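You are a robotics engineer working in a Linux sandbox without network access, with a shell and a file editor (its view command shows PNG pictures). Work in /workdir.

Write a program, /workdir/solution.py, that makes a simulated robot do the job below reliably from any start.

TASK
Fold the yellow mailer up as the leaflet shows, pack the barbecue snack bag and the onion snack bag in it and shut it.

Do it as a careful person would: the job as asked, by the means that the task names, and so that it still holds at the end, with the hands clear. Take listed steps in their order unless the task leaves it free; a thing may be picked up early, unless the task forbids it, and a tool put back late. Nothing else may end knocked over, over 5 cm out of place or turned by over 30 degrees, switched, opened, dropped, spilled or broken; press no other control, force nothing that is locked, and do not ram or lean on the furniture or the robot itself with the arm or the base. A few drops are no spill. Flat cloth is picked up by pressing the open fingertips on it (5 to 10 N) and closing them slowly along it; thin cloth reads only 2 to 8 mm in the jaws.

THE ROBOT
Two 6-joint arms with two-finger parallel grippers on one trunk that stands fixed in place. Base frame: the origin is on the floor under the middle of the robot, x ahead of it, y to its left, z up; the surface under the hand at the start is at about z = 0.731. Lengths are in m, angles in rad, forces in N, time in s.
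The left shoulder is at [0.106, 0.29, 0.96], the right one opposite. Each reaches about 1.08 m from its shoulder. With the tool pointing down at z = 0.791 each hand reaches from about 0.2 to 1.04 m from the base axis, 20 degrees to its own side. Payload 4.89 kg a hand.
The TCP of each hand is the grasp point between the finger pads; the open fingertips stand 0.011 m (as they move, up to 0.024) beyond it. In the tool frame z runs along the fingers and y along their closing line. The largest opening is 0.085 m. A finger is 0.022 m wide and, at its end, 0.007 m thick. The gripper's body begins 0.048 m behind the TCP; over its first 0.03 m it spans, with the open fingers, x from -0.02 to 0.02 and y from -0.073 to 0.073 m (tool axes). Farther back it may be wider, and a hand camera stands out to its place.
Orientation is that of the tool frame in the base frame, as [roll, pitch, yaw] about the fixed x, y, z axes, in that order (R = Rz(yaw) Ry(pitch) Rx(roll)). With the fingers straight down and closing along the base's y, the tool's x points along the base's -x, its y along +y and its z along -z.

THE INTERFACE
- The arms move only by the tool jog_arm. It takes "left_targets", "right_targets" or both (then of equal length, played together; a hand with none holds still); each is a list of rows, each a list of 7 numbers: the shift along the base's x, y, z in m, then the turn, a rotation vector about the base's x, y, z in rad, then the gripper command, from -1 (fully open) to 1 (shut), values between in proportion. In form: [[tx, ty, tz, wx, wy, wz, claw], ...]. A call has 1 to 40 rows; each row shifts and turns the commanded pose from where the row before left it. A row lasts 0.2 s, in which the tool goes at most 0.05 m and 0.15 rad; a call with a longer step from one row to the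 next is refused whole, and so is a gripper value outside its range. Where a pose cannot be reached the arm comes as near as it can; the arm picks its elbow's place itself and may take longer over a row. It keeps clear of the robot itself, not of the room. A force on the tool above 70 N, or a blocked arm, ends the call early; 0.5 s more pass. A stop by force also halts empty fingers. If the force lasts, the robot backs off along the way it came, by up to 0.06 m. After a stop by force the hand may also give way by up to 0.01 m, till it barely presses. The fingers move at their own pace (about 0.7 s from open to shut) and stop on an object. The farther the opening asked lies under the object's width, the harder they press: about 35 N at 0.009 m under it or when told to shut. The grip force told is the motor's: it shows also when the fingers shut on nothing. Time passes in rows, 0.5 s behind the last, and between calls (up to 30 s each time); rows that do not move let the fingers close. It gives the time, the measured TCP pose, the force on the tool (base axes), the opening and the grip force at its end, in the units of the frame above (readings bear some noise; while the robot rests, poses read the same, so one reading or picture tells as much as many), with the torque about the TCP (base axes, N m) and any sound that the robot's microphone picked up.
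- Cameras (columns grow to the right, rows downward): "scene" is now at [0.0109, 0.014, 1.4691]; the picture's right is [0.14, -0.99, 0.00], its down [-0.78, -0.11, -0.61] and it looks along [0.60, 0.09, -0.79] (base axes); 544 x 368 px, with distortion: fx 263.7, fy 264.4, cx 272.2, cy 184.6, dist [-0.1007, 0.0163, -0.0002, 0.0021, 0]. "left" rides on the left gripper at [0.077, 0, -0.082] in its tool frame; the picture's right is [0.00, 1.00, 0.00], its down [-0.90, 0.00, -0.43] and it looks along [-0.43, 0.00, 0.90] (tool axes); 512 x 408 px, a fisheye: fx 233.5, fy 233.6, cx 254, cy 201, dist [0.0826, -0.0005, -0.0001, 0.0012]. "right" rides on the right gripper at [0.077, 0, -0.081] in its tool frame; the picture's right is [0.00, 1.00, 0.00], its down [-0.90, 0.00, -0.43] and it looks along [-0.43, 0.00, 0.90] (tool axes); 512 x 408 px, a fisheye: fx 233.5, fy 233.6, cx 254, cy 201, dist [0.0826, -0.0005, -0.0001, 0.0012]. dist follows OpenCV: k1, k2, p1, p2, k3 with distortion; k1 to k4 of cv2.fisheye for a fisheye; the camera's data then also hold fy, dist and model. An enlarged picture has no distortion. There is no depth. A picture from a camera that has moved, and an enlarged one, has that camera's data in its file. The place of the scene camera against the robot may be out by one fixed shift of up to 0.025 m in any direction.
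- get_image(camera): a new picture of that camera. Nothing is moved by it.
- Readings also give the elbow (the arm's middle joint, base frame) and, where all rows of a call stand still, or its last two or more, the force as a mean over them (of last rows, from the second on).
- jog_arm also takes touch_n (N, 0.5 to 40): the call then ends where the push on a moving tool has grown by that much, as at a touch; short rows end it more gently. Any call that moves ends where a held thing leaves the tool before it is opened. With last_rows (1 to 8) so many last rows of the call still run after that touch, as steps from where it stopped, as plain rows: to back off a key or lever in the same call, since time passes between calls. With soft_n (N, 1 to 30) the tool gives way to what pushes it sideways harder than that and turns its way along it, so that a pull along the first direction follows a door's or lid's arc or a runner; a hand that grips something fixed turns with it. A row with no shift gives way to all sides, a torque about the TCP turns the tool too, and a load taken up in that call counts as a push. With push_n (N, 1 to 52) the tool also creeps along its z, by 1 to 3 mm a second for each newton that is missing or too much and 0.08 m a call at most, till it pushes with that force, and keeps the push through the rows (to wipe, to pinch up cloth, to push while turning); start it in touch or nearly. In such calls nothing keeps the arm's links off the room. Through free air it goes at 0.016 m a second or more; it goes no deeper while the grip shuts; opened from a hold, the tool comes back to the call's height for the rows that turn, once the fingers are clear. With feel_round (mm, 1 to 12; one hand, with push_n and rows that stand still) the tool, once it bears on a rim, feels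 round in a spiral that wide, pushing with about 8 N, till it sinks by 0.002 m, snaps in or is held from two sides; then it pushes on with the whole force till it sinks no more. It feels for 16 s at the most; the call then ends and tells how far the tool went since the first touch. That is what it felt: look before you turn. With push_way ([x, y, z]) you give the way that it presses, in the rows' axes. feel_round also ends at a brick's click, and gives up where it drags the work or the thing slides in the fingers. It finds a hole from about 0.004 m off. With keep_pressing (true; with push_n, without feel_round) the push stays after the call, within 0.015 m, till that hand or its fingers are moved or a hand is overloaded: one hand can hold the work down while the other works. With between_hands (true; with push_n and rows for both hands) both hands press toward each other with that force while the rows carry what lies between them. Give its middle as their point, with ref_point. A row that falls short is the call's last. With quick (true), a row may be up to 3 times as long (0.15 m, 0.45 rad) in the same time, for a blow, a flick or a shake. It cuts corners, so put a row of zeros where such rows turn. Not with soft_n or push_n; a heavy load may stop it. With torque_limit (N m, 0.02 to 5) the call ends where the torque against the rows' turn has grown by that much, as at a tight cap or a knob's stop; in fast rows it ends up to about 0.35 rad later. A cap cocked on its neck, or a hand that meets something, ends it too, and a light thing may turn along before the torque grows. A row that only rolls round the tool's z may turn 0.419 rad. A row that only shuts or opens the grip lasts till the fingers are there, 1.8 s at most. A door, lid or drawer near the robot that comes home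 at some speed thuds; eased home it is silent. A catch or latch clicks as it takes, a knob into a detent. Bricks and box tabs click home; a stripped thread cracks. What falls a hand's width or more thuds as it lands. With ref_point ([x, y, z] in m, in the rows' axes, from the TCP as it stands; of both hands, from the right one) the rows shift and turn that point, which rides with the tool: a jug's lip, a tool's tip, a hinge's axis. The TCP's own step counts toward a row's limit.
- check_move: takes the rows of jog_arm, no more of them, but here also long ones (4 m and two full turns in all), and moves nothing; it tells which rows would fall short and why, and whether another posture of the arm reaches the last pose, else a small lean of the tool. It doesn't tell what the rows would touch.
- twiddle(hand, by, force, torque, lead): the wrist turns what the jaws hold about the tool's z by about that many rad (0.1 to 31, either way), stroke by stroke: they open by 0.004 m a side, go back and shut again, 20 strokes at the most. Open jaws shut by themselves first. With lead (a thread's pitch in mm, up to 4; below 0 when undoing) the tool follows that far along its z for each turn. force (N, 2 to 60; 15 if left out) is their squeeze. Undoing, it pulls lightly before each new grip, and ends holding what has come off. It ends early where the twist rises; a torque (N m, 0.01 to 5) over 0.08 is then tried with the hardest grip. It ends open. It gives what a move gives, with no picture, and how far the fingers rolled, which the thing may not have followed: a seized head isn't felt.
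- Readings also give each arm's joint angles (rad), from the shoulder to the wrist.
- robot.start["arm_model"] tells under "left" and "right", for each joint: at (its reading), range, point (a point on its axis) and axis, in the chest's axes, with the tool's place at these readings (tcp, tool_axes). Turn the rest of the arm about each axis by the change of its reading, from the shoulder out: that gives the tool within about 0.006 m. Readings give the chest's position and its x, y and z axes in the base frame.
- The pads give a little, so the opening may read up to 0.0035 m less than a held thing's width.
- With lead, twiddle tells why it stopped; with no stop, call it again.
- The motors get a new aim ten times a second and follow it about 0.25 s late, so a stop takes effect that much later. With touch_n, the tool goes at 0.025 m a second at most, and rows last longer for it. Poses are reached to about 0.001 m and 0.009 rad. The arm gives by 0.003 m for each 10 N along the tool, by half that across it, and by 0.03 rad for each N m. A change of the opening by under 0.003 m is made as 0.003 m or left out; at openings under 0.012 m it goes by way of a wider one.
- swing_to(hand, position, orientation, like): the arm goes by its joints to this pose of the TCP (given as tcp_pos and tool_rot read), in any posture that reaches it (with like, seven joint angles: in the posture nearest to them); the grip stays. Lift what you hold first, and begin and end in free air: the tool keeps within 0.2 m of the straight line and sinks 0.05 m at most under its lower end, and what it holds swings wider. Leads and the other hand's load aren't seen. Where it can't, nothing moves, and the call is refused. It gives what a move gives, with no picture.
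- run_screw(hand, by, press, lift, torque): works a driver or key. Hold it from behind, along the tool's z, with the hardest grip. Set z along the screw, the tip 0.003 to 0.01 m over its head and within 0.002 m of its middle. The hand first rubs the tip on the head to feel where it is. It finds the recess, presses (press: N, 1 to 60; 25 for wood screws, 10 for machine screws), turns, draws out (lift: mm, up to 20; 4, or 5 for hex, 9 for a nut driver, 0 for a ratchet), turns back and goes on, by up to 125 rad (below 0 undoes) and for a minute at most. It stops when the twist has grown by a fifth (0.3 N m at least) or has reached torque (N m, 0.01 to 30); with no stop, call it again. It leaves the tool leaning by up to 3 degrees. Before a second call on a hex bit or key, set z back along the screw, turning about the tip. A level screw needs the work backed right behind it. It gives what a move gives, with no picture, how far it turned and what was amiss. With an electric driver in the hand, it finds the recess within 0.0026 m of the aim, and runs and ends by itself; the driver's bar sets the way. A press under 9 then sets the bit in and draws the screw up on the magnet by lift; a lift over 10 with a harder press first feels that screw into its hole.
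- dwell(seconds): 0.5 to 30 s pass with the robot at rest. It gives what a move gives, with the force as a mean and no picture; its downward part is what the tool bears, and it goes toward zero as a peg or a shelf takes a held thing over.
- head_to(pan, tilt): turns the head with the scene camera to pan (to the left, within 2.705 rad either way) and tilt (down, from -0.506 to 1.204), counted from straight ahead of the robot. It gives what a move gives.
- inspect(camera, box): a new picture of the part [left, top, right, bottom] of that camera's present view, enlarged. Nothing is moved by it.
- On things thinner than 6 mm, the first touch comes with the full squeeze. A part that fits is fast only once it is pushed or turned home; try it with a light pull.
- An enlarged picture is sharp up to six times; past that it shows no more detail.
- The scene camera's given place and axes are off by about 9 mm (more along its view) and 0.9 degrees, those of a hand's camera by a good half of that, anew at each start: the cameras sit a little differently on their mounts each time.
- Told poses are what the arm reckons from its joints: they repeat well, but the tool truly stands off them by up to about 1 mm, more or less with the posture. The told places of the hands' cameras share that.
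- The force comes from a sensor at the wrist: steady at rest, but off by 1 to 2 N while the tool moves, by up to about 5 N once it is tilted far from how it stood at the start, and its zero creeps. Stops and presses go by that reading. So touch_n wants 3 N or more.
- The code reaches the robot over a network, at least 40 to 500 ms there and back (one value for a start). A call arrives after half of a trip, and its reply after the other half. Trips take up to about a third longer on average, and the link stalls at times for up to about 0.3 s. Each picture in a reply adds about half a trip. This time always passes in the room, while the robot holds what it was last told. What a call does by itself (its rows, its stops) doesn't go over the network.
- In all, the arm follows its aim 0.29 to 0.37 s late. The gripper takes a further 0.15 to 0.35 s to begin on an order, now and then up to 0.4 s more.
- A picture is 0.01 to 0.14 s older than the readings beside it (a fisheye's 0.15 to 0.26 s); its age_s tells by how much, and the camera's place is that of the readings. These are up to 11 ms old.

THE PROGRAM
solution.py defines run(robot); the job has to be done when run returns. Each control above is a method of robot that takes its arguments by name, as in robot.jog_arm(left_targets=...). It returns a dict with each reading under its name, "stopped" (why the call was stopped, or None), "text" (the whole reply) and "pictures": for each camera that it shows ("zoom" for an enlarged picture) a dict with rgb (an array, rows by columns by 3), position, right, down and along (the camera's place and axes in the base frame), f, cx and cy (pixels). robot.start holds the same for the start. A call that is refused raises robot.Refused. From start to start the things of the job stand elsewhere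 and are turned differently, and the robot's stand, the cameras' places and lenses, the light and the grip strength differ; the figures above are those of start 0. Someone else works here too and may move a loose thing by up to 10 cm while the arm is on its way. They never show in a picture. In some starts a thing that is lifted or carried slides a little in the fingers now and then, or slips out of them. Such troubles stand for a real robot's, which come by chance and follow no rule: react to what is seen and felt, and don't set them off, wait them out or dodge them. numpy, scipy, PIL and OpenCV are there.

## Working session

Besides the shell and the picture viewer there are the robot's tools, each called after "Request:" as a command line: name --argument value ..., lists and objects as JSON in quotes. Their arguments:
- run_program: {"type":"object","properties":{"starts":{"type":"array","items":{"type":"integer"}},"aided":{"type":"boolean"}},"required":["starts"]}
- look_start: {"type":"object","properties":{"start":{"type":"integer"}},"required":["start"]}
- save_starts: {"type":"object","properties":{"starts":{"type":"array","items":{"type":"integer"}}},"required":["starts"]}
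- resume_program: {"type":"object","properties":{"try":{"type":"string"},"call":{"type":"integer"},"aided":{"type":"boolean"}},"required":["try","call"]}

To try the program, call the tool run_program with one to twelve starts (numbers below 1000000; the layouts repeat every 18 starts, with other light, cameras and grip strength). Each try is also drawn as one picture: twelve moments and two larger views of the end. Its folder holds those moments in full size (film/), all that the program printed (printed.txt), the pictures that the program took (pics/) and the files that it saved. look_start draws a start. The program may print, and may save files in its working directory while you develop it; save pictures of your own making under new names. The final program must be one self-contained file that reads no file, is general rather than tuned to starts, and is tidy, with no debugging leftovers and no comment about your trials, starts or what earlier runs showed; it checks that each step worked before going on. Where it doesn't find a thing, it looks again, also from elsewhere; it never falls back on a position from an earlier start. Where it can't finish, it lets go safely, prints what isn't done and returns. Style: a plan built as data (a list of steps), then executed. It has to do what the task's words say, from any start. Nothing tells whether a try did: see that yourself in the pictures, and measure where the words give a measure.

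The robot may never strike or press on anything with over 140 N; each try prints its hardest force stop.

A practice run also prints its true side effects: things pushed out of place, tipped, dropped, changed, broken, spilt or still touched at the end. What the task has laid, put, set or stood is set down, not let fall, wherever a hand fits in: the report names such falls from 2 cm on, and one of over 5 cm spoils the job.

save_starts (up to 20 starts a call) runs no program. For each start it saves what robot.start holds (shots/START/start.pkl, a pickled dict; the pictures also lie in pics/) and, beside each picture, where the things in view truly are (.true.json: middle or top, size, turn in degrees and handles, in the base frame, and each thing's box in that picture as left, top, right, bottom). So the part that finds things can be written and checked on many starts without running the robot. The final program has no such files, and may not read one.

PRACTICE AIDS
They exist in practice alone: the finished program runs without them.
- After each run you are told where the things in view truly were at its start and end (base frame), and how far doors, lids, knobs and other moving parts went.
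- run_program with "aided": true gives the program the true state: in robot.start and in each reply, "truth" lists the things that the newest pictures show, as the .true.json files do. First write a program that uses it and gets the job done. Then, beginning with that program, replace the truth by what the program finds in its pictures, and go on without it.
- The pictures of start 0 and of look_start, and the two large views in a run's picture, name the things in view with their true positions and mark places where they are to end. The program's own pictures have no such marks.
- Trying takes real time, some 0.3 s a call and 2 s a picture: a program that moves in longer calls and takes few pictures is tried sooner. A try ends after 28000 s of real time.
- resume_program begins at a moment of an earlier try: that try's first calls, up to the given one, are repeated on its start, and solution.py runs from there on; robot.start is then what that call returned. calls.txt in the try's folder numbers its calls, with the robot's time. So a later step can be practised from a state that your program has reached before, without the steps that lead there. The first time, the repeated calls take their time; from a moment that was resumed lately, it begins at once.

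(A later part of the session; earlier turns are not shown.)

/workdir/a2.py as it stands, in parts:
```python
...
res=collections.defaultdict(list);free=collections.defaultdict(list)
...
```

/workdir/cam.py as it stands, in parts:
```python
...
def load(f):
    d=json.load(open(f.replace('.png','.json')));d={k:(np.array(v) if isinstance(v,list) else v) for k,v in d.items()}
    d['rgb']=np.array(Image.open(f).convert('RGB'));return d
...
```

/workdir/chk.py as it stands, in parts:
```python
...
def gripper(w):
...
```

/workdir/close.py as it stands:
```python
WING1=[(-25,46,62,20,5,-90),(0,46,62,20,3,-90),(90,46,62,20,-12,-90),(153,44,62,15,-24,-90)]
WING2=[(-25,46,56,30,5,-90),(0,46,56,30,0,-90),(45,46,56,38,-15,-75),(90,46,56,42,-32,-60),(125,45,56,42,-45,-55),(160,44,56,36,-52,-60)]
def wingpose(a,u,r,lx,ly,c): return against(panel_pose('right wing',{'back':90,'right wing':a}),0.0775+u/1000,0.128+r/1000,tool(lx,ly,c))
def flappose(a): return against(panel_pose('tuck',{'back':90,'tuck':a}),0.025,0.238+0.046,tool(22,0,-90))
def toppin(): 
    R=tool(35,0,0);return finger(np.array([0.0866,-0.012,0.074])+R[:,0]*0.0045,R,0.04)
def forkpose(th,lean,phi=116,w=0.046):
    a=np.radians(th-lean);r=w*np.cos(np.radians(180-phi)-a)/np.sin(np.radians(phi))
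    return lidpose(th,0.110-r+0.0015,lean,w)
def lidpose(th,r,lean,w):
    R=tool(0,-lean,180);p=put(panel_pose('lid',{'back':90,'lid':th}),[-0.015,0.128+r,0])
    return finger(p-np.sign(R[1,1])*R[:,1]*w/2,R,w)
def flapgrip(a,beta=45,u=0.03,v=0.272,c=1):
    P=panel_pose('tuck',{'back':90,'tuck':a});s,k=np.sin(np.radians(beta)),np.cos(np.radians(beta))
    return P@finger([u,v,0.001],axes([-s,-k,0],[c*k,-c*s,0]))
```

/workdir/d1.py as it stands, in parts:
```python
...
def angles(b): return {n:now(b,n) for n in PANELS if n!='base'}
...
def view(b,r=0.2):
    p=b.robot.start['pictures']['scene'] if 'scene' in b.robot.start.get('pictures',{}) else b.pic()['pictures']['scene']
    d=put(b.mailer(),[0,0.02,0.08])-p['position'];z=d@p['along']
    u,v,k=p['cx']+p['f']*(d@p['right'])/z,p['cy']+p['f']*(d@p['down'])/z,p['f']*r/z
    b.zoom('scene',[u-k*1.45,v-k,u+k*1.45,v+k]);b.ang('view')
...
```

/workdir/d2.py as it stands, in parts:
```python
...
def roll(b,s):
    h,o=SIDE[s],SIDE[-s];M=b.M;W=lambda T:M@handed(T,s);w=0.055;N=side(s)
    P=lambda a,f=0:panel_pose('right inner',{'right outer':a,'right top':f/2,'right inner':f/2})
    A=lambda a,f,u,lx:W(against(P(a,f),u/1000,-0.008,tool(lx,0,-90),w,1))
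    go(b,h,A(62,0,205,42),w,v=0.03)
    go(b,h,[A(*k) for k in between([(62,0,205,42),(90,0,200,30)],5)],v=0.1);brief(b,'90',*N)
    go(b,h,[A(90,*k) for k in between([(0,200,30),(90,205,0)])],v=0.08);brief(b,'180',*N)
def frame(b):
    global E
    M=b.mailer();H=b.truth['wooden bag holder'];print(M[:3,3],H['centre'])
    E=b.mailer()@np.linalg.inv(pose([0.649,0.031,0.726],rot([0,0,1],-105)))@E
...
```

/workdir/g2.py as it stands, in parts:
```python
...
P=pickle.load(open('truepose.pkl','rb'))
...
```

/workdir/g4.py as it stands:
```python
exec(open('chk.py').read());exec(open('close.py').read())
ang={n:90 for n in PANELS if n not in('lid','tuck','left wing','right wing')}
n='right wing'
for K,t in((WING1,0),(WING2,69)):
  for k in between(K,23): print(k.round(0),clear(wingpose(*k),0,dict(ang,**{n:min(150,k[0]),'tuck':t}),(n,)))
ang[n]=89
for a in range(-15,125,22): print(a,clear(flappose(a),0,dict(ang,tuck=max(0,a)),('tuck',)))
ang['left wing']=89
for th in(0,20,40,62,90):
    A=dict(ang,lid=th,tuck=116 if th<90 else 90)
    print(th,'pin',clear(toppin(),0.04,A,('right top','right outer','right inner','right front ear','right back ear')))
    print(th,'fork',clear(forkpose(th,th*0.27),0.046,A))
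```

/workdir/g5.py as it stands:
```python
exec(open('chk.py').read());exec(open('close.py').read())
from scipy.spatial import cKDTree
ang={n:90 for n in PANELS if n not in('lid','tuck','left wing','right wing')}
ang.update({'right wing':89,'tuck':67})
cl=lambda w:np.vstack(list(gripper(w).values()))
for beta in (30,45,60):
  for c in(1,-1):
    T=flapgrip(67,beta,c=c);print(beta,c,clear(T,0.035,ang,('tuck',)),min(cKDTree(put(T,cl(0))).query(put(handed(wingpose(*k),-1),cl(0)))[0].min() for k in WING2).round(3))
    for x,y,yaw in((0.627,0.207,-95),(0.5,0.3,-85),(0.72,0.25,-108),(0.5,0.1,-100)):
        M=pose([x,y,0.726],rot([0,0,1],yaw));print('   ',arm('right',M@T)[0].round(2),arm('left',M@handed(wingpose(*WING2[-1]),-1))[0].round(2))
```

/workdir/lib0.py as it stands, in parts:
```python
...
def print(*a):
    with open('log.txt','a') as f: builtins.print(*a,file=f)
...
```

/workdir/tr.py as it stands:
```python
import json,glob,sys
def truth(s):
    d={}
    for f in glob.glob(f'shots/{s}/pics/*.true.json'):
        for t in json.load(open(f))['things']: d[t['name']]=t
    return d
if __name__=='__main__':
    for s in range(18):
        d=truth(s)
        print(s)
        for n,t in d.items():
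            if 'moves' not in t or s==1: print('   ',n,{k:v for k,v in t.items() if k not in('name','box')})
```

```bash
cd /workdir && mkdir -p old && mv a1.py a2.py e?.py t?.py g.py g2.py g3.py g4.py g5.py d2_old.py old/ && cp d1.py d2.py d3.py close.py lib0.py old/ && mkdir -p src && cat > src/a_geometry.py <<'EOF'
"""Folds the yellow mailer, packs the two snack bags in it and shuts it.

Lengths are in metres and angles in degrees. The mailer's frame has its origin under the middle of its
bottom, x to its right and y toward its lid; the table's frame has x along its front edge and y inward.
"""
from collections import namedtuple

import cv2
import numpy as np
from scipy.spatial.transform import Rotation

HANDS = ('left', 'right')
SIDE = {-1: 'left', 1: 'right'}


class Trouble(Exception):
    """A step did not go as planned."""


# ---------------------------------------------------------------- geometry

def unit(v):
    v = np.asarray(v, float)
    return v / (np.linalg.norm(v, axis=-1, keepdims=True) + 1e-12)


def pose(p, R=np.eye(3)):
    T = np.eye(4)
    T[:3, :3], T[:3, 3] = R, p
    return T


def inverse(T):
    return pose(-T[:3, 3] @ T[:3, :3], T[:3, :3].T)


def put(T, points):
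    return np.asarray(points, float) @ T[:3, :3].T + T[:3, 3]


def turned(axis, angle):
    return cv2.Rodrigues(unit(axis) * np.radians(angle))[0]


def about(point, axis, angle):
    R = turned(axis, angle)
    return pose(point - R @ point, R)


def flat(x, y, yaw=0.0, z=0.0):
    return pose([x, y, z], turned([0, 0, 1], yaw))


def yaw_of(T):
    return np.degrees(np.arctan2(T[1, 0], T[0, 0]))


def difference(A, B):
    """The shift and the rotation vector that lead from pose A to pose B."""
    return B[:3, 3] - A[:3, 3], Rotation.from_matrix(B[:3, :3] @ A[:3, :3].T).as_rotvec()


def blend(A, B, part):
    shift, turn = difference(A, B)
    return pose(A[:3, 3] + shift * part, cv2.Rodrigues(turn * part)[0] @ A[:3, :3])


def between(keys, step):
    """Rows from key row to key row, their first column at most step apart."""
    rows = [np.array(keys[0], float)]
    for a, b in zip(keys, keys[1:]):
        rows += list(np.linspace(a, b, max(1, int(np.ceil(abs(b[0] - a[0]) / step))) + 1)[1:])
    return rows


def raised(T, height):
    return pose([0, 0, height]) @ T


def backed(T, way):
    return T @ pose([0, 0, -way])


# ---------------------------------------------------------------- the mailer

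Panel = namedtuple('Panel', 'parent out crease outline')
CARD = 0.002


def die_cut():
    """The blank's panels: what each hangs on, its way outward, its crease's place and its outline."""
    def panel(parent, out, crease, outline, sx=1, sy=1):
        return Panel(parent, np.array([*out, 0.0]), crease / 1000, np.array(outline) * [sx, sy] / 1000)

    def box(x0, x1, y0, y1):
        return [(x0, y0), (x1, y0), (x1, y1), (x0, y1)]

    def arc(x, y, radius, start, end):
        return [(x + radius * np.cos(a), y + radius * np.sin(a)) for a in np.radians(np.linspace(start, end, 5))]

    ear = [(83.4, 126), (110, 124), (134.5, 109.5), (134.5, 63), (130, 58), (83.4, 57.5)]
    wing = [(77.5, 129), (90, 131), (105, 139), (122, 153), (140, 175), (140, 210), (77.5, 231)]
    inner = [(162.6, -53.5), (232.5, -50.5), (232.5, 50.5), (162.6, 53.5)]
    flap = [(-73, 238), (73, 238)] + arc(53, 284, 20, 0, 90) + arc(-53, 284, 20, 90, 180)
    panels = {'bottom': panel(None, (0, 0), 0, box(-85.8, 85.8, -56, 56)),
              'front': panel('bottom', (0, -1), 56, box(-83.4, 83.4, -56, -128)[:3] + arc(0, -128, 10, 0, 180) + [(-83.4, -128)]),
              'back': panel('bottom', (0, 1), 56, box(-83.4, 83.4, 56, 128)),
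              'lid': panel('back', (0, 1), 128, box(-77.5, 77.5, 128, 238)),
              'flap': panel('lid', (0, 1), 238, flap)}
    for s, side in SIDE.items():
        panels[side + ' front ear'] = panel('front', (s, 0), 83.4, ear, s, -1)
        panels[side + ' back ear'] = panel('back', (s, 0), 83.4, ear, s)
        panels[side + ' outer'] = panel('bottom', (s, 0), 85.8, box(85.8, 157.8, -56, 56), s)
        panels[side + ' top'] = panel(side + ' outer', (s, 0), 157.8, box(157.8, 162.6, -54, 54), s)
        panels[side + ' inner'] = panel(side + ' top', (s, 0), 162.6, inner, s)
        panels[side + ' wing'] = panel('lid', (s, 0), 77.5, wing, s)
    return panels


PANELS = die_cut()


def panel_pose(name, angles):
    """Where the flat panel goes in the mailer's frame at these crease angles."""
    panel = PANELS[name]
    if panel.parent is None:
        return np.eye(4)
    T = panel_pose(panel.parent, angles)
    if not angles.get(name):
        return T
    return T @ about(panel.out * panel.crease + [0, 0, CARD / 2], [panel.out[1], -panel.out[0], 0], angles[name])


def mailer_pose(state):
    return flat(state['x'], state['y'], state['yaw'], state['z'])


# ---------------------------------------------------------------- hands and arms

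def axes(z, x):
    z = unit(z)
    x = unit(x - z * (z @ x))
    return np.column_stack([x, np.cross(z, x), z])


def tool(lean_x=0, lean_y=0, camera=-90):
    """Tool axes with the wrist leaning toward +x and +y, and the camera on the given bearing."""
    lean_x, lean_y, camera = np.radians([lean_x, lean_y, camera])
    return axes([-np.tan(lean_x), -np.tan(lean_y), -1], [np.cos(camera), np.sin(camera), 0])


def tip_length(width):
    """How far the fingertips stand beyond the TCP at this opening."""
    return np.sqrt(0.0575 ** 2 - (width / 2 - 0.0057) ** 2) - 0.0335


def finger(point, R, width=0.0, side=0):
    """The TCP pose with one fingertip (side 0: the middle of both) at the point."""
    return pose(point - R @ [0, side * (width / 2 + 0.0037), tip_length(width)], R)


def half_finger(direction, R, side):
    return abs(direction @ R[:, 0]) * 0.011 + abs(direction @ R[:, 1]) * (0.0037 if side else 0.0075)


def against(P, u, v, R, width=0.0, side=0):
    """The TCP pose with the fingertip on the outer face of the panel placed at P."""
    normal = -P[:3, 2]
    return finger(put(P, [u, v, 0]) + normal * half_finger(normal, R, side), R, width, side)


def under(P, u, v, out, R, depth):
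    """The TCP pose with the shut fingers depth beyond the edge point (u, v), under the panel placed at P."""
    normal, along = -P[:3, 2], R[:, 2]
    if along @ normal <= 0:
        return against(P, u - out[0] * depth, v - out[1] * depth, R)
    away = unit(np.cross(np.cross(P[:3, :2] @ out, normal), along))
    away *= np.sign(away @ normal)
    return finger(put(P, [u, v, 0]) + along * depth + away * half_finger(away, R, 0), R)


def handed(T, s):
    """A tool pose meant for the mailer's right side, for side s."""
    return T if s > 0 else np.diag([-1.0, 1, 1, 1]) @ T @ np.diag([1.0, -1, 1, 1])


def arm_posture(hand, T):
    """The six joint angles for a tool pose, and the arm's course from the shoulder to the gripper."""
    mirror = np.array([1, -1 if hand == 'left' else 1, 1])
    tcp, x, z = T[:3, 3] * mirror, T[:3, 0] * mirror, T[:3, 2] * mirror
    base, up, upper, fore = np.array([0.06, -0.42, 0.96]), np.array([0, 0, 1.0]), 0.425, 0.392
    wrist = tcp - 0.242 * z
    r = wrist - base
    pan = np.arctan2(r[1], r[0]) - np.arcsin(min(1, 0.134 / np.hypot(r[0], r[1])))
    ahead, across = np.array([np.cos(pan), np.sin(pan), 0]), np.array([-np.sin(pan), np.cos(pan), 0])
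    pitch = np.arctan2(-z @ ahead, -z[2])
    link = np.cos(pitch) * ahead - np.sin(pitch) * up
    knuckle = wrist - 0.1 * link
    far, high = (knuckle - base) @ ahead, (knuckle - base)[2]
    bend = np.arccos(np.clip((far ** 2 + high ** 2 - upper ** 2 - fore ** 2) / (2 * upper * fore), -1, 1))
    lift = np.arctan2(far, high) - np.arctan2(fore * np.sin(bend), upper + fore * np.cos(bend))
    elbow = base + upper * (np.sin(lift) * ahead + np.cos(lift) * up)
    joints = [pan, lift, bend, lift + bend - pitch, np.arccos(np.clip(z @ across, -1, 1)),
              np.arctan2(np.cross(x, link) @ z, -link @ x)]
    course = [base + 0.138 * across, elbow + 0.138 * across, elbow + 0.007 * across,
              knuckle - 0.127 * across, knuckle, wrist, tcp - 0.1 * z]
    return np.array(joints), np.array(course) * mirror


def hand_balls(T, width):
    """Balls (x, y, z, radius) that cover a gripper."""
    tip = tip_length(width)
    balls = [(0, 0, -0.085, 0.047), (0.055, 0, -0.095, 0.025), (0.083, 0, -0.094, 0.027), (-0.045, 0, -0.098, 0.028)]
    for s in (-1, 1):
        balls += [(0, s * (width / 2 + out), tip - back, radius) for out, back, radius in
                  ((0.004, 0.01, 0.012), (0.004, 0.026, 0.013), (0.015, 0.046, 0.022))]
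        balls.append((0, s * (0.034 + width / 5), -0.055, 0.024))
    balls = np.array(balls)
    return np.c_[put(T, balls[:, :3]), balls[:, 3]]


def arm_balls(hand, T):
    """Balls that cover an arm up to its gripper."""
    course = arm_posture(hand, T)[1]
    radii, counts = (0.075, 0.075, 0.068, 0.055, 0.058, 0.058, 0.045), (9, 3, 9, 3, 2, 4)
    joints = np.c_[course, radii]
    return np.vstack([np.linspace(a, b, n, endpoint=False) for a, b, n in zip(joints, joints[1:], counts)])


EOF
cat > src/b_vision.py <<'EOF'
# ---------------------------------------------------------------- pictures

def mount_keys(camera):
    return [(camera, i) for i in range(6)]


def sample(image, pixels):
    """The image's values at these pixels."""
    at = pixels.reshape(-1, 2).astype(np.float32)
    padded = np.resize(at, (-(-len(at) // 1024), 1024, 2))
    values = cv2.remap(image, padded, None, cv2.INTER_LINEAR, borderMode=cv2.BORDER_REPLICATE)
    return values.reshape(-1, *image.shape[2:])[:len(at)].reshape(pixels.shape[:-1] + image.shape[2:])


def plane_grid(T, x0, x1, y0, y1, step):
    """Points of the plane z = 0 of the frame T: x along the columns, y along the rows."""
    x, y = np.meshgrid(np.arange(x0, x1, step), np.arange(y0, y1, step))
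    return put(T, np.stack([x, y, 0 * x], -1))


def yellowness(rgb):
    return np.log((rgb[..., 0] + rgb[..., 1] + 12) / (2 * rgb[..., 2] + 12))


class View:
    """A picture, its camera and the parts of the robot that may hide things in it."""

    def __init__(self, camera, picture, balls):
        self.camera, self.data, self.balls = camera, picture, balls
        self.rgb = np.asarray(picture['rgb'], np.float32)
        self.told = pose(picture['position'], np.column_stack([picture[k] for k in ('right', 'down', 'along')]))

    def place(self, state):
        """The camera's pose, put right by what is known of its mount."""
        error = np.array([state.get(key, 0.0) for key in mount_keys(self.camera)])
        return self.told @ pose(error[:3], cv2.Rodrigues(np.radians(error[3:]))[0])

    def pixels(self, points, state):
        x, y, z = np.moveaxis(put(inverse(self.place(state)), points), -1, 0)
        data, k = self.data, self.data.get('dist')
        if data.get('model') == 'fisheye':
            r = np.hypot(x, y) + 1e-12
            a = np.arctan2(r, z)
            scale = a * np.polyval([*k[3::-1], 1], a * a) / r
            x, y = x * scale, y * scale
        else:
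            x, y = x / np.maximum(z, 0.01), y / np.maximum(z, 0.01)
            if k is not None:
                r2 = x * x + y * y
                scale = np.polyval([k[4], k[1], k[0], 1], np.minimum(r2, 2.5))
                x, y = (x * scale + 2 * k[2] * x * y + k[3] * (r2 + 2 * x * x),
                        y * scale + k[2] * (r2 + 2 * y * y) + 2 * k[3] * x * y)
        return np.stack([data['cx'] + data['f'] * x - 0.5, data['cy'] + data.get('fy', data['f']) * y - 0.5], -1)

    def shows(self, points, state):
        """Which of the points lie in the picture, with no part of the robot before them."""
        eye = self.place(state)
        rays = points - eye[:3, 3]
        far, rays = np.linalg.norm(rays, axis=-1), unit(rays)
        at = self.pixels(points, state)
        shown = (at > 3).all(-1) & (at < np.array(self.rgb.shape[1::-1]) - 4).all(-1) & (rays @ eye[:3, 2] > 0.55)
        for ball in self.balls:
            middle = ball[:3] - eye[:3, 3]
            if np.linalg.norm(middle) > ball[3] + 0.02:
                along = np.clip(rays @ middle, 0, far)
                shown &= middle @ middle - 2 * along * (rays @ middle) + along ** 2 > ball[3] ** 2
        return shown

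    def colours(self, points, state):
        return sample(self.rgb, self.pixels(points, state))

    def scale(self, point, state):
        """Pixels to the metre at that point."""
        return self.data['f'] / np.linalg.norm(point - self.place(state)[:3, 3], axis=-1)


# ---------------------------------------------------------------- finding the mailer

def shown_faces(state, eye):
    """For each panel: its name, its pose and the outline of its face toward the eye."""
    M = mailer_pose(state)
    for name, panel in PANELS.items():
        T = M @ panel_pose(name, state)
        face = CARD if (eye - T[:3, 3]) @ T[:3, 2] > 0 else 0.0
        yield name, T, np.c_[panel.outline, np.full(len(panel.outline), face)]


def filled(shape, polygons):
    mask = np.zeros(shape, np.uint8)
    for polygon in polygons:
        cv2.fillPoly(mask, [np.round(np.clip(polygon, -9999, 9999) * 16).astype(np.int32)], 1, shift=4)
    return mask


def search_mailer(view, state, span, yaws):
    """The place within span at which the mailer's shape best covers the yellow, and how well it does."""
    step, half = 0.005, 0.42
    eye, middle = view.place(state)[:3, 3], mailer_pose(state)[:3, 3]
    grid = plane_grid(pose(middle), -span - half, span + half, -span - half, span + half, step)
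    colour, shown = yellowness(view.colours(grid, state)), view.shows(grid, state)
    if shown.sum() < 100:
        return state, 0.0
    low, high = state.get('tones') or np.percentile(colour[shown], [40, 98.5])
    yellow = (np.clip(4 * (colour - low) / (high - low + 0.01) - 1.8, -1, 1) * shown).astype(np.float32)
    found = []
    for yaw in yaws:
        corners = [put(T, outline) - eye for _, T, outline in shown_faces({**state, 'yaw': yaw}, eye)]
        shadows = [(eye + rays * (middle[2] - eye[2]) / rays[:, 2:] - middle)[:, :2] for rays in corners]
        shape = filled((round(2 * half / step),) * 2, [(shadow + half) / step for shadow in shadows])
        pattern = 2.0 * shape - cv2.dilate(shape, np.ones((9, 9)))
        _, score, _, at = cv2.minMaxLoc(cv2.matchTemplate(yellow, pattern.astype(np.float32), cv2.TM_CCORR))
        found.append((score / abs(pattern).sum(), yaw, *(middle[:2] + np.array(at) * step - span)))
    score, yaw, x, y = max(found)
    return {**state, 'x': x, 'y': y, 'yaw': yaw}, score


def outline_marks(view, state):
    """Points on the mailer's silhouette: their panels, their places on these, their pixels and normals."""
    names, spots, points, ahead, polygons = [], [], [], [], []
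    for name, T, outline in shown_faces(state, view.place(state)[:3, 3]):
        ring = []
        for a, b in zip(outline, np.roll(outline, -1, 0)):
            n = int(np.linalg.norm(b - a) / 0.005) + 1
            along = a + (b - a) * (np.arange(n)[:, None] + 0.5) / n
            ring += [a, *along]
            names += [name] * n
            spots.append(along)
            points.append(put(T, along))
            ahead.append(put(T, along + unit(b - a) * 0.001))
        polygons.append(view.pixels(put(T, ring), state))
    spots, points, ahead = np.vstack(spots), np.vstack(points), np.vstack(ahead)
    at = view.pixels(points, state)
    normals = unit((view.pixels(ahead, state) - at)[:, ::-1] * [1, -1])
    mask = filled(view.rgb.shape[:2], polygons).astype(np.float32)
    aside = normals[:, None] * np.array([2, 3.5, 5])[:, None]
    plus, minus = (sample(mask, at[:, None] + s * aside).mean(1) for s in (1, -1))
    keep = (abs(plus - minus) > 0.9) & view.shows(points, state)
    normals *= np.sign(minus - plus)[:, None]
    return np.array(names)[keep], spots[keep], at[keep], normals[keep], view.scale(points[keep], state)


def card_edges(view, at, normals, reach, tones):
    """How many pixels out from each mark the yellow ends (nan where it does not)."""
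    steps = np.arange(-np.ceil(reach.max()) - 4, np.ceil(reach.max()) + 4.1, 0.5)
    lines = at[:, None] + steps[:, None] * normals[:, None]
    beside = (normals[:, ::-1] * [1, -1])[:, None]
    rgb = np.mean([sample(view.rgb, lines + k * beside) for k in (-1, 0, 1)], 0)
    yellow = np.clip((yellowness(rgb) - tones[0]) / (tones[1] - tones[0]) * 2 - 0.3, 0, 1)
    drop = cv2.filter2D(yellow, -1, np.array([[1.0] * 6 + [0] * 3 + [-1.0] * 6]) / 6)
    best = np.argmax(drop * (1 - 0.4 * (steps / reach[:, None]) ** 2) * (abs(steps) <= reach[:, None]), 1)
    rows = np.arange(len(at))
    excess = (rgb[..., 0] + rgb[..., 1]) / 2 - np.exp(tones[0]) * rgb[..., 2]
    slope = np.maximum(-np.gradient(excess, axis=1), 0) ** 2 * (abs(steps - steps[best][:, None]) <= 2.5)
    return np.where(drop[rows, best] > 0.4, slope @ steps / (slope.sum(1) + 1e-9), np.nan)


def solve(misses, state, start, spreads):
    """One robust Gauss-Newton step on the keys of spreads, which hold them near their values in start."""
    keys, spread = list(spreads), np.array(list(spreads.values()), float)
    miss = misses(state)
    slopes = np.column_stack([(misses({**state, k: state.get(k, 0.0) + 1e-3 * spreads[k]}) - miss) / 1e-3 for k in keys])
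    strayed = np.array([state.get(k, 0.0) - start.get(k, 0.0) for k in keys]) / spread
    step = np.zeros(len(keys))
    for _ in range(4):
        weighted = slopes.T / (1 + (miss + slopes @ step) ** 2)
        step = -np.linalg.solve(weighted @ slopes + np.eye(len(keys)), weighted @ miss + strayed)
    return {**state, **{k: state.get(k, 0.0) + d for k, d in zip(keys, step * spread)}}


def fit_mailer(views, state, spreads, reaches=(0.02, 0.014, 0.009, 0.006, 0.004, 0.003)):
    """Fits the keys of spreads to the card's edges; also tells, mark by mark, the panel and whether it fits."""
    start = state
    for reach in reaches:
        seen, names, fits = [], [], []
        for view in views:
            panels, spots, at, normals, scale = outline_marks(view, state)
            if len(at):
                offsets = card_edges(view, at, normals, np.maximum(reach * scale, 2.5), state['tones'])
                ok = np.isfinite(offsets)
                seen.append((view, panels[ok], spots[ok], (at + offsets[:, None] * normals)[ok],
                             (normals / np.maximum(0.2 * reach * scale, 0.5)[:, None])[ok]))
                names += list(panels)
                fits += list(abs(np.nan_to_num(offsets, nan=99)) < np.maximum(0.0025 * scale, 1.2))

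        def misses(trial):
            M = mailer_pose(trial)
            poses = {name: M @ panel_pose(name, trial) for name in PANELS}
            out = [np.zeros(0)]
            for view, panels, spots, edges, normals in seen:
                points = np.zeros_like(spots)
                for name in set(panels):
                    points[panels == name] = put(poses[name], spots[panels == name])
                out.append(((view.pixels(points, trial) - edges) * normals).sum(1))
            return np.concatenate(out)

        state = solve(misses, state, start, spreads)
    return state, np.array(names), np.array(fits, bool)


def card_tones(view, state):
    """The yellowness of the table and of the card."""
    _, _, at, normals, scale = outline_marks(view, state)
    aside = normals * 0.018 * scale[:, None]
    return tuple(float(np.median(yellowness(sample(view.rgb, at + s * aside)))) for s in (1, -1))


EOF
cat > dev.py <<'EOF'
import glob,pickle,json,time,sys
from PIL import Image
for f in sorted(glob.glob('/workdir/src/[a-y]_*.py')): exec(compile(open(f).read(),f,'exec'))
from tr import truth
np.set_printoptions(precision=4,suppress=True,linewidth=200)
def start(s): return pickle.load(open(f'/workdir/shots/{s}/start.pkl','rb'))
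def ballsof(r):
    out=[]
    for h in HANDS:
        T=pose(r[h+'_tcp_pos'],Rotation.from_euler('xyz',r[h+'_tool_rot']).as_matrix());out+=[hand_balls(T,r[h+'_width']),arm_balls(h,T)]
    return np.vstack(out)
def overlay(v,st,k=2):
    im=cv2.resize(v.rgb.astype(np.uint8),None,fx=k,fy=k,interpolation=cv2.INTER_CUBIC)
    n,s,at,no,sc=outline_marks(v,st)
    if len(at):
        o=card_edges(v,at,no,np.maximum(0.003*sc,2.5),st['tones'])
        for p,e,c in zip(at,o,sc): cv2.circle(im,tuple(int(round(x)) for x in (p+.5)*k-.5),1,(0,0,255) if abs(e)<max(1.2,.0025*c) else (255,0,0),-1)
    return im
def tile(ims,cols,out='/workdir/pics/m.png',scale=1):
    ims=[cv2.resize(np.ascontiguousarray(i).astype(np.uint8),None,fx=scale,fy=scale,interpolation=cv2.INTER_AREA) for i in ims]
    h=max(i.shape[0] for i in ims);w=max(i.shape[1] for i in ims);W=np.zeros((h*-(-len(ims)//cols),w*cols,3),np.uint8)
    for k,i in enumerate(ims): W[h*(k//cols):,w*(k%cols):][:i.shape[0],:i.shape[1]]=i if i.ndim==3 else i[...,None]
    Image.fromarray(W).save(out)
EOF
cat > v1.py <<'EOF'
exec(open('dev.py').read())
tp=pickle.load(open('truepose.pkl','rb'));res={}
for s in range(18):
    r=start(s);B=ballsof(r);V={c:View(c,r['pictures'][c],B) for c in r['pictures']}
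    t=time.time();z=truth(s)['yellow mailer']['foot_top_z'][0]
    st,sc=search_mailer(V['scene'],dict(x=0.65,y=0.1,z=0.731,yaw=0),0.45,range(-180,180,5))
    st['tones']=card_tones(V['scene'],st)
    st,n,f=fit_mailer([V['scene']],st,dict(x=.05,y=.05,yaw=10))
    e=lambda st:np.array([1000*(st['x']-tp[s][0][0]),1000*(st['y']-tp[s][0][1]),st['yaw']-np.degrees(tp[s][1])]).round(1)
    print(s,'%.2f'%sc,np.round(st['tones'],2),e(st),len(f),f.mean().round(2),round(time.time()-t,1),end=' | ')
    st['z']=z
    s2,n,f=fit_mailer([V['left']],dict(st,tones=card_tones(V['left'],st)),dict(x=.05,y=.05,yaw=10),(.03,.02,.014,.009,.006,.004,.003));print(np.round(s2['tones'],2),e(s2),len(f),f.mean().round(2))
    st.update(x=tp[s][0][0],y=tp[s][0][1],yaw=np.degrees(tp[s][1]))
    st,n,f=fit_mailer([V['scene']],st,dict(zip(mount_keys('scene'),[.02]*3+[1]*3)),(.04,.03,.02,.014,.009,.006,.004,.003));res[s]=st
pickle.dump(res,open('calib.pkl','wb'))
EOF
python3 v1.py
```

```text
Traceback (most recent call last):
  File "/workdir/v1.py", line 1, in <module>
    exec(open('dev.py').read())
    ~~~~^^^^^^^^^^^^^^^^^^^^^^^
  File "<string>", line 4, in <module>
ModuleNotFoundError: No module named 'tr'
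```

```bash
cd /workdir && mv old/tr.py . && python3 v1.py
```

```text
0 0.88 [-0.04  0.79] [ -2.9 -11.1   0.4] 358 0.95 0.2 | [0.03 0.9 ] [2.1 0.5 0.7] 339 0.61
1 0.83 [0.08 1.63] [-16.3 -11.3   0.3] 354 0.99 0.2 | [0.25 1.91] [-5.1  1.4  0. ] 338 0.46
2 0.75 [0.2  1.32] [-14.8  -9.   -0.3] 355 0.53 0.2 | [0.26 1.07] [7.5 2.5 0.2] 330 0.62
3 0.83 [0.12 0.85] [-13.5  27.4  -0.3] 350 0.79 0.2 | [0.12 0.64] [-6.5 -2.6  0.8] 277 0.4
4 0.84 [0.26 1.39] [-41.8   4.2   0.2] 354 0.77 0.2 | [0.28 1.25] [-44.3  -7.6   1.8] 345 0.05
5 0.85 [0.1  1.19] [ 7.7 15.9  0.1] 357 0.92 0.2 | [0.23 1.4 ] [-7.8 -1.8  0.4] 348 0.95
6 0.82 [0.04 2.  ] [-10.9 -21.   -0.7] 360 0.92 0.2 | [0.11 1.92] [ 7.3 -4.5 -0.5] 298 0.94
7 0.85 [0.05 1.36] [ -4.8 -10.2  -0.4] 359 0.94 0.2 | [0.03 1.1 ] [ 5.3 -0.6 -0.4] 235 0.97
8 0.93 [0.06 1.6 ] [ 4.6 -7.4  0.2] 350 0.91 0.2 | [0.06 1.23] [-1.2 -0.6 -0.3] 282 0.65
9 0.89 [0.03 1.43] [ 1.8 21.9 -0.5] 356 0.97 0.2 | [0.06 1.2 ] [1.  3.8 0.4] 302 1.0
10 0.84 [0.15 1.22] [-5.1 -3.6  0.8] 357 0.79 0.2 | [0.25 1.06] [5.6 8.  0.2] 346 0.99
11 0.88 [0.24 1.17] [-4.3  6.3 -0.4] 348 0.64 0.2 | [0.19 0.98] [ 3.2 -1.7 -0.2] 343 0.46
12 0.84 [0.05 1.07] [-9.3 13.5  0.1] 353 0.81 0.2 | [0.07 1.03] [ 0.   7.4 -0. ] 324 0.49
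13 0.81 [0.05 1.26] [-29.9 -19.8  -0.5] 352 0.59 0.2 | [0.2  0.33] [ 1.4 -1.1  0.3] 322 0.63
14 0.89 [-0.01  0.86] [ -1.9 -22.   -1.1] 357 0.86 0.2 | [0.01 0.82] [ 0.4 -0.4  0.3] 349 0.96
15 0.85 [-0.11  1.05] [-1.3 -4.6 -0.4] 355 0.94 0.2 | [-0.03  0.91] [ 8.  -0.5 -0.6] 331 0.99
16 0.83 [0.15 1.18] [  3.7 -24.3   0.2] 354 0.84 0.2 | [0.4  1.14] [-1.7  3.6 -0.4] 354 0.76
17 0.89 [0.01 1.14] [ 9.8 -1.2  0.1] 357 0.99 0.2 | [0.05 1.13] [-4.   4.3 -0.2] 360 0.94
```

```bash
cd /workdir && cat > v2.py <<'EOF'
exec(open('dev.py').read())
res=pickle.load(open('calib.pkl','rb'));ims=[];Es={};pr=[]
def profile(v,st,F,y0,y1,step):
    g=plane_grid(F,-0.35,0.35,y0,y1,step)[:,::int(0.01/step)];L=np.log(v.colours(g,st)[...,2]+6);L[~v.shows(g,st)]=np.nan
    return np.nanmedian(L[2:]-L[:-2],1)
for s in range(18):
    r=start(s);B=ballsof(r);V={c:View(c,r['pictures'][c],B) for c in r['pictures']};st=res[s];v=V['scene']
    best=max((p.max(),yaw,-0.5+0.004*(p.argmax()+1)) for yaw in np.arange(-125,-55,0.5) for p in [np.nan_to_num(profile(v,st,flat(st['x'],st['y'],yaw,st['z']),-0.5,0,0.004))])
    E=flat(st['x'],st['y'],best[1],st['z'])@flat(0,best[2]);Es[s]=E
    T=truth(s);loc=lambda n:put(inverse(E),T[n]['centre'])[:2].round(3) if n in T else None
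    print(s,best[1],T.get('bag spout',{}).get('yaw'),'mailer',round(-best[2],3),round((st['yaw']-best[1]+180)%360-180),'holder',loc('wooden bag holder'),round(T['wooden bag holder']['yaw']-best[1]),'spout',loc('bag spout'),'robot',put(inverse(E),[0,0,0])[:2].round(2))
    ims.append(np.clip(v.colours(plane_grid(E,-0.6,0.7,-0.1,0.7,0.0035),st)[::-1]*1.3,0,255))
    pr.append((100*profile(v,st,E,-0.03,0.032,0.003)).round().astype(int))
print(np.array(pr))
tile(ims,4);pickle.dump(Es,open('tables.pkl','wb'))
EOF
python3 v2.py 2>&1 | grep -v -i -e warn -e nanmed
```

```text
0 -85.0 None mailer 0.164 60 holder [0.287 0.231] 96 spout None robot [ 0.21 -0.38]
1 -86.5 None mailer 0.156 -6 holder [0.285 0.192] 48 spout None robot [ 0.16 -0.43]
2 -103.5 None mailer 0.188 -7 holder [0.36  0.136] -2 spout None robot [ 0.11 -0.49]
3 -103.0 -103.0 mailer 0.204 -50 holder [0.31  0.159] 15 spout [0.471 0.346] robot [ 0.15 -0.53]
4 -78.0 None mailer 0.204 -2 holder [0.388 0.188] 115 spout None robot [ 0.19 -0.49]
5 -79.0 -79.0 mailer 0.172 56 holder [0.286 0.254] 84 spout [0.44  0.346] robot [ 0.1  -0.43]
6 -95.5 -96.0 mailer 0.18 -62 holder [0.389 0.168] 234 spout [0.535 0.344] robot [ 0.21 -0.51]
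7 -95.0 -95.0 mailer 0.132 -11 holder [0.336 0.128] 180 spout [0.505 0.339] robot [ 0.24 -0.36]
8 -100.5 -100.0 mailer 0.224 -39 holder [0.398 0.161] 236 spout [0.605 0.347] robot [ 0.34 -0.52]
9 -101.0 -102.0 mailer 0.16 -27 holder [0.334 0.221] 134 spout [0.513 0.34 ] robot [ 0.31 -0.38]
10 -88.5 -88.0 mailer 0.18 -123 holder [0.332 0.205] 212 spout [0.472 0.349] robot [ 0.12 -0.44]
11 -82.5 None mailer 0.192 -24 holder [0.424 0.167] 218 spout None robot [ 0.2  -0.43]
12 -103.5 -103.0 mailer 0.18 -39 holder [0.349 0.161] 168 spout [0.533 0.346] robot [ 0.15 -0.48]
13 -96.5 -96.0 mailer 0.172 -8 holder [0.296 0.198] 182 spout [0.462 0.347] robot [ 0.1  -0.47]
14 -81.0 -81.0 mailer 0.2 -19 holder [0.331 0.168] 71 spout [0.501 0.343] robot [ 0.19 -0.35]
15 -105.0 -105.0 mailer 0.192 -44 holder [0.425 0.13 ] -51 spout [0.579 0.344] robot [ 0.18 -0.42]
16 -89.5 -90.0 mailer 0.172 67 holder [0.338 0.215] 32 spout [0.496 0.343] robot [ 0.06 -0.45]
17 -85.5 -86.0 mailer 0.184 -6 holder [0.348 0.157] 26 spout [0.553 0.341] robot [ 0.19 -0.35]
[[-17 -18 -13  -6  -8  -2   0  15  54  70  44  21  22  19  28   4   0   0   0]
 [ -3  -7  -2   2   5   0  -7  26 119 112  37   2  18  45  29   2  -3  -2  -1]
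 [ 37   4   2   4  -4  -6  -7  -2  23 130 152  51   0  -4  20  43  27   0  -4]
 [ -3  -5  -3  -1  -1  -5  -7  37 124 107  24  -4   2  25  41  12  -4  -3  -1]
 [  0  -3  -2  19  10  -1  -3  21 106 102  21  -9   9  48  39   3  -4   0   1]
 [ -9  -2   2   1   3   1  -3  -2  12  90 106  37  -5   3  35  38   5  -4   0]
 [  6  21   6   2  -3  -2  -1  -3  57 133  61   9  -1  12  37  25   1  -4  -1]
 [-24 -32 -20 -17 -18   2  51  20  18  67  45   6   5  25  14  -3  -3  -2  -1]
 [  0  -4  -5  -1   0  -3  -3  32 104 100  43   6  -2  14  35  30   3  -2  -1]
 [-22 -20 -15 -15  -8   0  10  17  33  78  58  27  18  19  29  12  -1  -2  -2]
 [ -2  -3  -3  -3  -2  -1  -1  -1   5  32  23   5   4   5  16   8  -1  -2  -1]
 [ 42   4 -27  -5   2   4   3   8  84 135  60   5   2  33  42  11  -4  -1   0]
 [ -1  19  25   5   2  -2 -11  12 104 117  25  -4   2  30  34   4  -4  -3  -2]
 [  2  -2  -6 -11  -4   3   4  30  83  93  52  12  11  27  32  18   2  -1  -1]
 [ -9  -9  -9 -13 -18 -16 -12 -11  46 101  51   9  20  24  -2  -3  -2  -1  -1]
 [-22  -7  -1   2   4   3  -2  17 118 164  61   7   8  31  34   8  -3  -1  -1]
 [  3  -1  -2   5  10   5  -1  10  59  94  50   6   1  17  38  25   4  -3  -1]
 [-10 -21 -27 -23 -15 -15 -34  -4  59  96  77  26  12  19  21   0  -4  -2  -1]]
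```

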